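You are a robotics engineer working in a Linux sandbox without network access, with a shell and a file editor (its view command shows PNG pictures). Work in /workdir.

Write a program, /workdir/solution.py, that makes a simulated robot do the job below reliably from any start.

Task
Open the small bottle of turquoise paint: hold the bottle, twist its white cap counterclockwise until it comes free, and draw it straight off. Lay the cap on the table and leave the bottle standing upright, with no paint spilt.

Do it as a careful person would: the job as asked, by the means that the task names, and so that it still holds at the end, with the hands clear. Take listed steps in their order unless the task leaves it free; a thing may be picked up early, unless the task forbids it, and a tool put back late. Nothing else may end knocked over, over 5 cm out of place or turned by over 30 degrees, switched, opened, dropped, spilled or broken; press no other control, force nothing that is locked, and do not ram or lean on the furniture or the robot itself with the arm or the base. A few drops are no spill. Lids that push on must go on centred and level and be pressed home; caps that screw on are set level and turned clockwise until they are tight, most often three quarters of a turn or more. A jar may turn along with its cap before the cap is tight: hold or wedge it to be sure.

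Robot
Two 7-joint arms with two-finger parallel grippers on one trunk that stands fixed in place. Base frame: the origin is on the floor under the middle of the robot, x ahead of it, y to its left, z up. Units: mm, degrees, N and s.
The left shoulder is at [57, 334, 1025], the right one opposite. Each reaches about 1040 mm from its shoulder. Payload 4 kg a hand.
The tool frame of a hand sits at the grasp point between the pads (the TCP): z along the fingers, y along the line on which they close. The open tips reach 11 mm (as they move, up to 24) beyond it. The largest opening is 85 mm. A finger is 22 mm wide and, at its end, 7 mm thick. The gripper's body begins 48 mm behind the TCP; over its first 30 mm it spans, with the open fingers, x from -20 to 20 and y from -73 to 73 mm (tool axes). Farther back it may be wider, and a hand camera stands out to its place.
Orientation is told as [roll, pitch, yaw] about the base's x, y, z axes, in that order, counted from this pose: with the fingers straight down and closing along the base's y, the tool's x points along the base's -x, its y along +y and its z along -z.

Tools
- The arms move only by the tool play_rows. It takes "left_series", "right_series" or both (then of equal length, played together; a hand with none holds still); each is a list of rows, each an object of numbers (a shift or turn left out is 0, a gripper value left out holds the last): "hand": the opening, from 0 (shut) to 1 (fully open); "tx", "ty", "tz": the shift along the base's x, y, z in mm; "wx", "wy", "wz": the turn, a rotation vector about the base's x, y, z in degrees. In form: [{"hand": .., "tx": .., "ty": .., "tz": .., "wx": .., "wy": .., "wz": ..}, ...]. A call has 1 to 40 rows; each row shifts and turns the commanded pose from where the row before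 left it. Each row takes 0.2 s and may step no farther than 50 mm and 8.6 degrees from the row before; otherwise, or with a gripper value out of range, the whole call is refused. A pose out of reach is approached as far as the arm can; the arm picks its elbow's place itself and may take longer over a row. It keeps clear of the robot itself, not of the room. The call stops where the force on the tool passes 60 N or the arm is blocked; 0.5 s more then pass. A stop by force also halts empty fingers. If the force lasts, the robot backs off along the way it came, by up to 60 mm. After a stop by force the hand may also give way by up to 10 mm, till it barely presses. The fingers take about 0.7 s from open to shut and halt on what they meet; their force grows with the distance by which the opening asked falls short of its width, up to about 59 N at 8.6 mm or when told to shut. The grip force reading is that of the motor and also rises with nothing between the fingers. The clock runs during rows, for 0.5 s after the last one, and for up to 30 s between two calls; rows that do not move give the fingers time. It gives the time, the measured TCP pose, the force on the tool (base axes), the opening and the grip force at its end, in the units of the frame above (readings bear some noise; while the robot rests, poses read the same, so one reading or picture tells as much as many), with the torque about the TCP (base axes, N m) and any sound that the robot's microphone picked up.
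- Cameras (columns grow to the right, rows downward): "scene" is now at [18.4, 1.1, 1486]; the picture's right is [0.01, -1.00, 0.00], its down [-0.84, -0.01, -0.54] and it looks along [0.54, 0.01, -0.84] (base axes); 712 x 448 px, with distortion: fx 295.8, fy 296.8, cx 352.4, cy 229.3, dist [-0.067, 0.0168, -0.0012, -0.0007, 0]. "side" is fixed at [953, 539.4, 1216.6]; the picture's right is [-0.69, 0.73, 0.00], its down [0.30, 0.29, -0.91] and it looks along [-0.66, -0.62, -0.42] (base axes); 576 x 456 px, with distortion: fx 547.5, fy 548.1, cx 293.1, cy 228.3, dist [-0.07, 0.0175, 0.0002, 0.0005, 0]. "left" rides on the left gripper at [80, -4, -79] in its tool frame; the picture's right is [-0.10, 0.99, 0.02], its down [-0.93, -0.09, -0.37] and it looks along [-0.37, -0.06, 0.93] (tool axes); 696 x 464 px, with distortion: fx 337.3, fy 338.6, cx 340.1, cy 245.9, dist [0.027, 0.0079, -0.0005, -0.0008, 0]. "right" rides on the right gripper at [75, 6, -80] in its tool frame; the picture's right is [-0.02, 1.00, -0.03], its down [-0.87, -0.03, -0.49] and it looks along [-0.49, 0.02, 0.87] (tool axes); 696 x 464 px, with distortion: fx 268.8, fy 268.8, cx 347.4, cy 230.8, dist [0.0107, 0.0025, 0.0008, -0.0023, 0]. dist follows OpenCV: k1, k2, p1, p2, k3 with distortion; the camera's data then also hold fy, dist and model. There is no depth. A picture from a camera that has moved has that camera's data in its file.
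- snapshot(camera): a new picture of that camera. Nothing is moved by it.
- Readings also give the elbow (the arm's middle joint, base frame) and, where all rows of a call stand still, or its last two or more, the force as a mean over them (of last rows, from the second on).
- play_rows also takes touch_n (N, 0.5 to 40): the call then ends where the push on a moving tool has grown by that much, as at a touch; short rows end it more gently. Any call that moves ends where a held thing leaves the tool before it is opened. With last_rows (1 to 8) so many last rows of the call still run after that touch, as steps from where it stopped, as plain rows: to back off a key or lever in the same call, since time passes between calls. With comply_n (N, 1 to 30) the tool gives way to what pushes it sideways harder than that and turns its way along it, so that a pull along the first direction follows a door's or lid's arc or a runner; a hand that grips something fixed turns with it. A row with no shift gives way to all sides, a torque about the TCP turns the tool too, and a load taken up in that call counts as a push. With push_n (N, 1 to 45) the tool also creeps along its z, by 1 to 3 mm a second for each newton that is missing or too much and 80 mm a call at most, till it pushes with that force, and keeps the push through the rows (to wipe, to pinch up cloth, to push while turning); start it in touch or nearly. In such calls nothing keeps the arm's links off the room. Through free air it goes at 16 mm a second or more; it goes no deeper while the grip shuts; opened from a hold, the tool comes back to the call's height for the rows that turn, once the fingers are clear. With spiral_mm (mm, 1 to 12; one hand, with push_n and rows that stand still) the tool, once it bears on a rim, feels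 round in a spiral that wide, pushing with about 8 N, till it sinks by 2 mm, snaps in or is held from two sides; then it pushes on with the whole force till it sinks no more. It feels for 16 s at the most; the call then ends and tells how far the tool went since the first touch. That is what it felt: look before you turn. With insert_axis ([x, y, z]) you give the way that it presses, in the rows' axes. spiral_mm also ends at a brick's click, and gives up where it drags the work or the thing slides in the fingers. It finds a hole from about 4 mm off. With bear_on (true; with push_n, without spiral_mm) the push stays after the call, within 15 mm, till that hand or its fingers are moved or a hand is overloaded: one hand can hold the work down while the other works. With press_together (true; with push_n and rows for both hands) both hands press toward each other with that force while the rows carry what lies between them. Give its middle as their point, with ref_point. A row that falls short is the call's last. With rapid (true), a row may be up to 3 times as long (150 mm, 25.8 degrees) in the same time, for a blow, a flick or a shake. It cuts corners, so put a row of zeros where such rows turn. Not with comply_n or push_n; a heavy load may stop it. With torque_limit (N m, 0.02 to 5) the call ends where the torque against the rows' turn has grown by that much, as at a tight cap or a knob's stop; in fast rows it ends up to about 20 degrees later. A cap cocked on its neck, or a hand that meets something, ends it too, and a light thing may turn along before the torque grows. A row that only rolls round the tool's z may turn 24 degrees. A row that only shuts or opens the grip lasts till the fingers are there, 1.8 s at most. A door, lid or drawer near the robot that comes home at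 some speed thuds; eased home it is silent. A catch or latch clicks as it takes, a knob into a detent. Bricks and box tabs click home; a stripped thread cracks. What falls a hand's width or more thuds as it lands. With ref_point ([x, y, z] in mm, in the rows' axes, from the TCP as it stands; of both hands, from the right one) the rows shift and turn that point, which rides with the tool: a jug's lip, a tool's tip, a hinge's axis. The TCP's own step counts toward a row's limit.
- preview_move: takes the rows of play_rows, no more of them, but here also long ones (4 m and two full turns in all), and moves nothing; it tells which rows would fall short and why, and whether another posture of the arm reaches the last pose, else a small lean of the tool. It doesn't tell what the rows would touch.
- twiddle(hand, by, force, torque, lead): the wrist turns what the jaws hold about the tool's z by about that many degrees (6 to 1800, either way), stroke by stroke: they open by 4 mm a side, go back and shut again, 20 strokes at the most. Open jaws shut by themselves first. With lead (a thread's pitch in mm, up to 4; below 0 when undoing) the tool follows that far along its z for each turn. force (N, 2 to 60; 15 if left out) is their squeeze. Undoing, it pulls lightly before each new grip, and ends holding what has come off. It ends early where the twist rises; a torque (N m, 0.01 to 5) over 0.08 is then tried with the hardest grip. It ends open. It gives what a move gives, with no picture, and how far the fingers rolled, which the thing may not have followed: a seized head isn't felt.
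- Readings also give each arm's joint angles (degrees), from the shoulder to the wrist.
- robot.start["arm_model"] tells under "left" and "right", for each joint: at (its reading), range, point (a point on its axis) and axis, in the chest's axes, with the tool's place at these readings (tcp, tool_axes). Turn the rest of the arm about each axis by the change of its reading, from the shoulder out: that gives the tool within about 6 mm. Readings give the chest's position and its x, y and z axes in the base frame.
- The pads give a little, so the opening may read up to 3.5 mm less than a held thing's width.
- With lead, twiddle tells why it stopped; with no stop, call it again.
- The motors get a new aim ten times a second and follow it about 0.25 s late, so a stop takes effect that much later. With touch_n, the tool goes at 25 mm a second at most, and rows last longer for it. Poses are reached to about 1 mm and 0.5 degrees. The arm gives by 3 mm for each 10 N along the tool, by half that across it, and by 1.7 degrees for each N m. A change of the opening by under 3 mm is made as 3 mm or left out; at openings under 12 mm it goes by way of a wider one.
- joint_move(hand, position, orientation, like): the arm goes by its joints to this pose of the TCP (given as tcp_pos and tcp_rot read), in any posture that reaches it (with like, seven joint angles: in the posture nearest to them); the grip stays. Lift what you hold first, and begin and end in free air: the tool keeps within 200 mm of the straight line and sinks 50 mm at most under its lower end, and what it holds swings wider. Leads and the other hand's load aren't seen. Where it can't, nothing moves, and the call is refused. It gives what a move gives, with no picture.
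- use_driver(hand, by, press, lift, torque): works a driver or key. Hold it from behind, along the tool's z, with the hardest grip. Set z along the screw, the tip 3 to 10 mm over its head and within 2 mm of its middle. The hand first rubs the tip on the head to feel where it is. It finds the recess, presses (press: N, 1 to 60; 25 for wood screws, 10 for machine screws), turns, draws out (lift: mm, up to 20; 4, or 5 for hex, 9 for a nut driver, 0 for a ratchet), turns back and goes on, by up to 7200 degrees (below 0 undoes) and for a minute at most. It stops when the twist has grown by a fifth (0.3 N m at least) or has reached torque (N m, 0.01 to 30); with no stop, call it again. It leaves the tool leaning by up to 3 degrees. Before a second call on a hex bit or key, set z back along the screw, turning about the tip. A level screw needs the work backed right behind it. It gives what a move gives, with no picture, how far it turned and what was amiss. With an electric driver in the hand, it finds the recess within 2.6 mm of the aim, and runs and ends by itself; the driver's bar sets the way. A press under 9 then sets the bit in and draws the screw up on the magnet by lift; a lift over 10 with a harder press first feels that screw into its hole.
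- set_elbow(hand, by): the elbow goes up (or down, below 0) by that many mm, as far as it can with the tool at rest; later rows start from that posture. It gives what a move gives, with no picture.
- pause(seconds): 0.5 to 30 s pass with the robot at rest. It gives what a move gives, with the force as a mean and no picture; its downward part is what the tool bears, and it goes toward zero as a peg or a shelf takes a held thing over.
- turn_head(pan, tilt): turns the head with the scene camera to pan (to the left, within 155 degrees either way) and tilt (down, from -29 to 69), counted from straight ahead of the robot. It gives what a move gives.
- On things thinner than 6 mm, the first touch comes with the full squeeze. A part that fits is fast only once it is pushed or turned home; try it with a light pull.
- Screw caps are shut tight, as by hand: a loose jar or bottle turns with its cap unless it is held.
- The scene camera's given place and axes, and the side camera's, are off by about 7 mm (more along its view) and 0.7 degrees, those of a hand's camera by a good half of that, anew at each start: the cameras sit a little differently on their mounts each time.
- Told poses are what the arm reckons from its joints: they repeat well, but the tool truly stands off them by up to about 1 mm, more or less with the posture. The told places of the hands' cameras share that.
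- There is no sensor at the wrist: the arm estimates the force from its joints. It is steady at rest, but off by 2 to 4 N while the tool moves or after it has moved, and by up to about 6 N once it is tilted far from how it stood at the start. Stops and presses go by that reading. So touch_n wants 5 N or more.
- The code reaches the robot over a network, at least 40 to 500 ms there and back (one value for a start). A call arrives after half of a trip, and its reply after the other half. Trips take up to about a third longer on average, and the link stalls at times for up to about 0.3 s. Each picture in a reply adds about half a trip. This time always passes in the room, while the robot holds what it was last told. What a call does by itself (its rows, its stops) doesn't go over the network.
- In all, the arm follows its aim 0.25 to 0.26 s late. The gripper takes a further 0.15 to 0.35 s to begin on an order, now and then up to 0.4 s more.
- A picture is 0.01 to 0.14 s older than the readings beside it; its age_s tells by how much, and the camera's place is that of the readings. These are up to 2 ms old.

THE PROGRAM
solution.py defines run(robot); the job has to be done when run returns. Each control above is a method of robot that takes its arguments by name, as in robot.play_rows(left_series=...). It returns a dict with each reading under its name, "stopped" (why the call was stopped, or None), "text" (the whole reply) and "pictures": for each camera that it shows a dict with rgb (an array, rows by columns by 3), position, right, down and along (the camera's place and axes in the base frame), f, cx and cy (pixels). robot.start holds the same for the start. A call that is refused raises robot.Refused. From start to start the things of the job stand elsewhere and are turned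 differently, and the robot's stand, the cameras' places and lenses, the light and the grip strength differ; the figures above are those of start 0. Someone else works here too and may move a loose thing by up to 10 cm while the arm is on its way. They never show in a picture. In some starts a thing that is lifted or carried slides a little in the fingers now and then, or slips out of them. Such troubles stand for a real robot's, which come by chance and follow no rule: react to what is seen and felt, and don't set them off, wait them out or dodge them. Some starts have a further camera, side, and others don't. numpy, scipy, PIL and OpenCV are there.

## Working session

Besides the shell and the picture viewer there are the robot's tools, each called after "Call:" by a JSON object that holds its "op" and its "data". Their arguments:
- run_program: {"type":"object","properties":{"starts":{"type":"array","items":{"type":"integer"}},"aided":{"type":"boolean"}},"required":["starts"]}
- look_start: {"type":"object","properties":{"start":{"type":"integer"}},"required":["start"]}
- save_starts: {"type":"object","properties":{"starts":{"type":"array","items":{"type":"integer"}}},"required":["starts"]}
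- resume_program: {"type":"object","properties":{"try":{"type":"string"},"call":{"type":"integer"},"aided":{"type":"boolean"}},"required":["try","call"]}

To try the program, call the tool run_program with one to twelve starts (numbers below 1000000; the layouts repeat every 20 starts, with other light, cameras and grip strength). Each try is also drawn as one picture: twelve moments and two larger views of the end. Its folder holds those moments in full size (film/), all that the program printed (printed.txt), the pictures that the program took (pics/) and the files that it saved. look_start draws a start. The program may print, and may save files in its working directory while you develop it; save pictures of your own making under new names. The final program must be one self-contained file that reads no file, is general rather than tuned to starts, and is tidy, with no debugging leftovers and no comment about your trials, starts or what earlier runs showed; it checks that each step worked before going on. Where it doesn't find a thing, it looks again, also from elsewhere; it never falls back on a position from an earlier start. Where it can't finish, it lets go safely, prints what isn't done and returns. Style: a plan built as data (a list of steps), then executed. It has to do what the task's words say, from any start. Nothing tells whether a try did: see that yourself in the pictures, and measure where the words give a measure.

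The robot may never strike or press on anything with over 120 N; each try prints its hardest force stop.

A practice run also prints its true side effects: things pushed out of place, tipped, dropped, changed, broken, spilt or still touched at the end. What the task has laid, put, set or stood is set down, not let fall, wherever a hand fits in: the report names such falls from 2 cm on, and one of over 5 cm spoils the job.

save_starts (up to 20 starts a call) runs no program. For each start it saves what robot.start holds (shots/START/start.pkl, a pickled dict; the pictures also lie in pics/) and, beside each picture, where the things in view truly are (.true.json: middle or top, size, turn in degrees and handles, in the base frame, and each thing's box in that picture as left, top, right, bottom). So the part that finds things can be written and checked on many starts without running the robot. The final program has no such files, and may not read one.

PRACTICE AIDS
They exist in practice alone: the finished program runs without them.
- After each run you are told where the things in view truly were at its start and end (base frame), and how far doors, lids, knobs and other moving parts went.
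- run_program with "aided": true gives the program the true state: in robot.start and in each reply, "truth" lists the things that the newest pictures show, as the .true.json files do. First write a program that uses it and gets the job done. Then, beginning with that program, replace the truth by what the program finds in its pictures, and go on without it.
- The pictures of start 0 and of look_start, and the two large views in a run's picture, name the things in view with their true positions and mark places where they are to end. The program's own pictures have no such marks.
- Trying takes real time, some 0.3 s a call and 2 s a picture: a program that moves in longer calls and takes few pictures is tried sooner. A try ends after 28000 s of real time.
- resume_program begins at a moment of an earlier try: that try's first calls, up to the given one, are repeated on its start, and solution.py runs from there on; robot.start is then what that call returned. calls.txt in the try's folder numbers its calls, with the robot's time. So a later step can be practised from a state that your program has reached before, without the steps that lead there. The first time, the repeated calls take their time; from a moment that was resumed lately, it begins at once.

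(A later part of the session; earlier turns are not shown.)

View /workdir/dev/m.png

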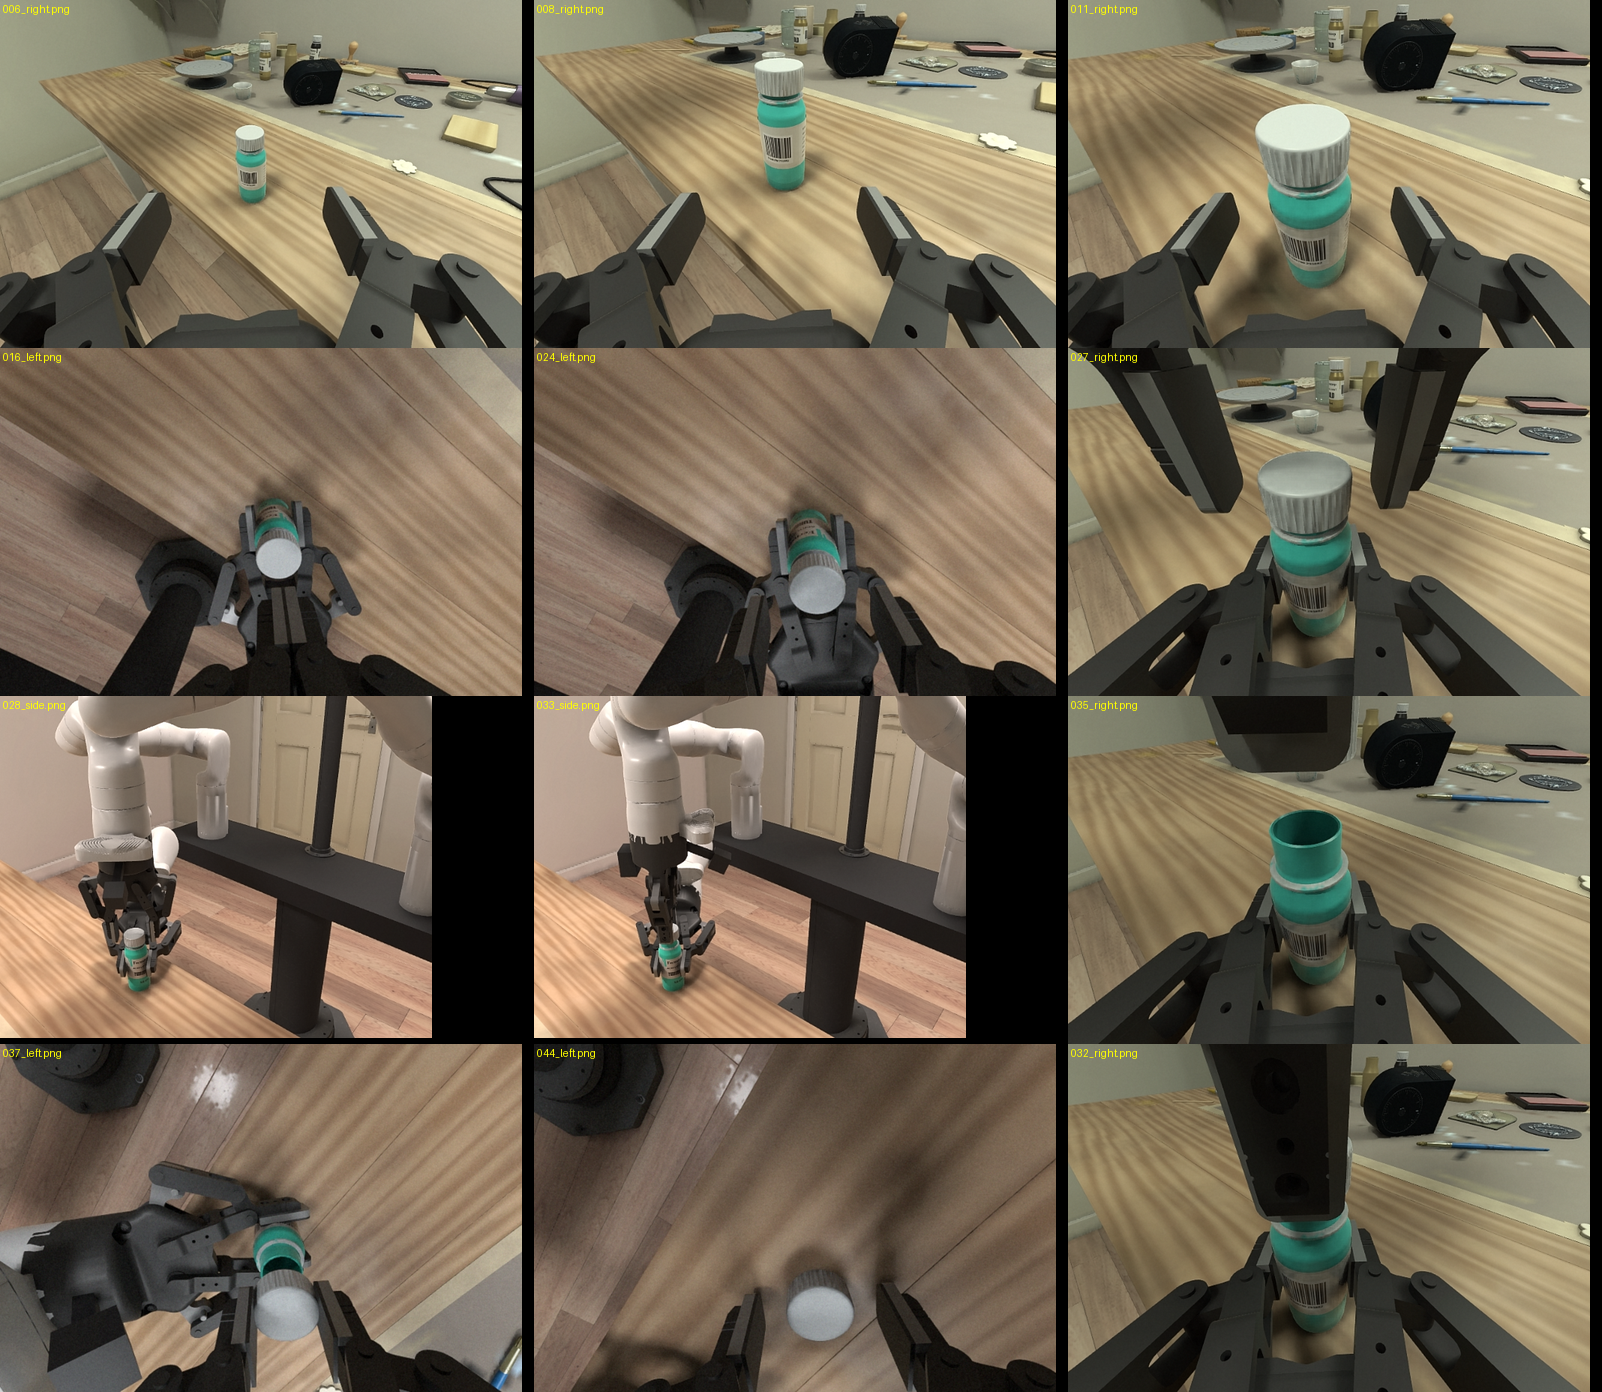

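```bash
cd /workdir && cat > solution.py <<'E'
import numpy as np, pickle, time
from scipy.spatial.transform import Rotation as Rot
R0=np.diag([-1.,1,-1]); UP=np.array([0,0,1.])
def att(head,dip):
    h,d=np.radians([head,dip])
    z=np.array([np.cos(d)*np.cos(h),np.cos(d)*np.sin(h),-np.sin(d)]);x=np.array([np.sin(d)*np.cos(h),np.sin(d)*np.sin(h),np.cos(d)])
    return np.c_[x,np.cross(z,x),z]
class B:
    def __init__(s,r):
        s.r=r;s.s=dict(r.start);s.log=[];s.aim={a:s.pose(a) for a in('left','right')}
    def call(s,name,**k):
        o=getattr(s.r,name)(**k); s.s.update(o)
        for l in o['text'].split('\n'):
            if 'sound' in l or 'hear' in l: print('   ',l)
        return o
    def pose(s,a): return np.array(s.s[a+'_tcp_pos']),Rot.from_euler('xyz',s.s[a+'_tcp_rot'],degrees=True).as_matrix()@R0
    def go(s,a,p=None,R=None,d=0,step=30,hand=None,tag='go',**k):
        p0,Q=s.aim[a];p=(p0 if p is None else p)+np.array(d);R=Q if R is None else R
        d=p-p0;w=Rot.from_matrix(R@Q.T).as_rotvec(degrees=True)
        n=min(40,int(max(1,np.ceil(np.linalg.norm(d)/step),np.ceil(np.linalg.norm(w)/8))))
        row=dict(zip(('tx','ty','tz','wx','wy','wz'),map(float,np.r_[d,w]/n)))
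        if hand is not None: row['hand']=hand/85
        o=s.call('play_rows',**{a+'_series':[row]*n},**k)
        s.aim[a]=s.pose(a) if o['stopped'] else (p,R)
        s.show(a,tag+' err%s'%np.round(s.pose(a)[0]-p,1));return o
    def jm(s,a,p,R,like):
        t=time.time()
        o=s.call('joint_move',hand=a,position=list(map(float,p)),orientation=list(map(float,Rot.from_matrix(R@R0).as_euler('xyz',degrees=True))),like=like)
        s.aim[a]=(np.array(p,float),R);s.show(a,'jm %.1fs'%(time.time()-t))
    def show(s,a,t):
        o=s.s;print(t,a,o['t'],o[a+'_tcp_pos'],'F',o[a+'_contact_force'],'gap',o[a+'_finger_gap'],o[a+'_grip_force'],np.round(o[a+'_joint angles']).astype(int),(o['stopped'] or '')[:90])
    def snap(s,c,tag):
        o=s.call('snapshot',camera=c);T={t['name']:t for t in o['truth'] if 'turquoise paint' in t['name']}
        s.log.append(dict(tag=tag,cam=c,pic=o['pictures'][c],truth=T,poses={a:s.pose(a) for a in s.aim}))
        pickle.dump(s.log,open('log.pkl','wb'))
        b=T['turquoise paint bottle'];print('   snap',tag,[(t['centre'],t['yaw'],t['tilt']) for t in T.values()])
        return np.array(b['centre'][:2]+[b['foot_top_z'][0]])
def run(robot):
    b=B(robot);SH={'left':np.array([57,334,0.]),'right':np.array([57,-334,0.])}
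    for a,sg in(('left',1),('right',-1)):
        b.jm(a,[540,sg*220,1050],att(0,55),[10,20,0,90,0,35,0])
    for a in SH:
        b.snap(a,'sv0');b.go(a,d=(50,0,0));foot=b.snap(a,'sv1')
    b.call('turn_head',pan=0,tilt=45);foot=b.snap('scene','scene')
    tw='left' if foot[1]>0 else 'right';ho='right' if tw=='left' else 'left';sg=1 if tw=='left' else -1
    v=(foot-SH[ho])[:2];hd=np.degrees(np.arctan2(v[1],v[0]))+sg*np.interp(np.linalg.norm(v),[600,1000],[25,0])
    R=att(hd,12);u=att(hd,0)[:,2]
    b.jm(ho,foot+220*UP-110*u,att(hd,25),[10,45,-20,115,10,-45,25]);foot=b.snap(ho,'st0')
    for i,(back,up) in enumerate(((100,40),(45,0),(3,0))):
        b.go(ho,foot+(48+up)*UP-back*u,R,step=25 if i==0 else 10);foot=b.snap(ho,'st%d'%(i+1))
    b.go(ho,hand=45);b.go(ho,hand=27);foot=b.snap(ho,'held')
    v=(foot-SH[tw])*[1,1,0];r=np.linalg.norm(v)
    if r>675:
        b.go(ho,d=12*UP,step=4);b.snap(ho,'lifted');b.go(ho,d=v*(662/r-1),step=10);b.snap(ho,'carried')
        b.go(ho,d=-18*UP,step=1,touch_n=6);b.go(ho,hand=45);b.snap(ho,'stood');b.go(ho,hand=27);foot=b.snap(ho,'held')
    for dy in(45,-45):
        b.go(tw,foot+(200 if dy>0 else 145)*UP,att(hd+dy,90 if dy<0 else 80))
        if dy>0: b.go(tw,foot+145*UP,att(hd+dy,90))
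        b.snap(tw,'cap')
    b.go(tw,hand=0);b.go(tw,foot+136*UP)
    b.go(tw,d=-24*UP,step=1,touch_n=6);top=b.pose(tw)[0][2]-23.6;print('top',top-foot[2])
    b.go(tw,foot+130*UP);b.go(tw,hand=45);b.go(tw,np.r_[foot[:2],top+10],step=5,touch_n=8)
    for i in range(3):
        o=b.call('twiddle',hand=tw,by=-720,force=25,torque=1.5,lead=-3);b.show(tw,'twiddle %s %s'%(o['fingers rolled'],o['strokes']));b.show(ho,'h')
        b.snap(ho,'twiddled');b.aim[tw]=b.pose(tw)
        if o[tw+'_finger_gap']<33: break
    b.go(tw,d=15*UP,step=2,touch_n=10);b.snap(ho,'drawn');b.snap(tw,'drawn')
    b.go(tw,d=(20,sg*105,0),R=att(sg*80,90),step=12);b.snap(tw,'over');b.snap(ho,'open')
    b.go(tw,d=-92*UP,step=12)
    b.go(tw,d=-25*UP,step=1,touch_n=6)
    b.go(tw,hand=50);b.go(tw,d=130*UP);b.snap(tw,'laid')
    b.go(ho,hand=85)
    b.go(ho,d=-90*u,step=12);b.snap(ho,'end')
E
```

```text
(no output)
```

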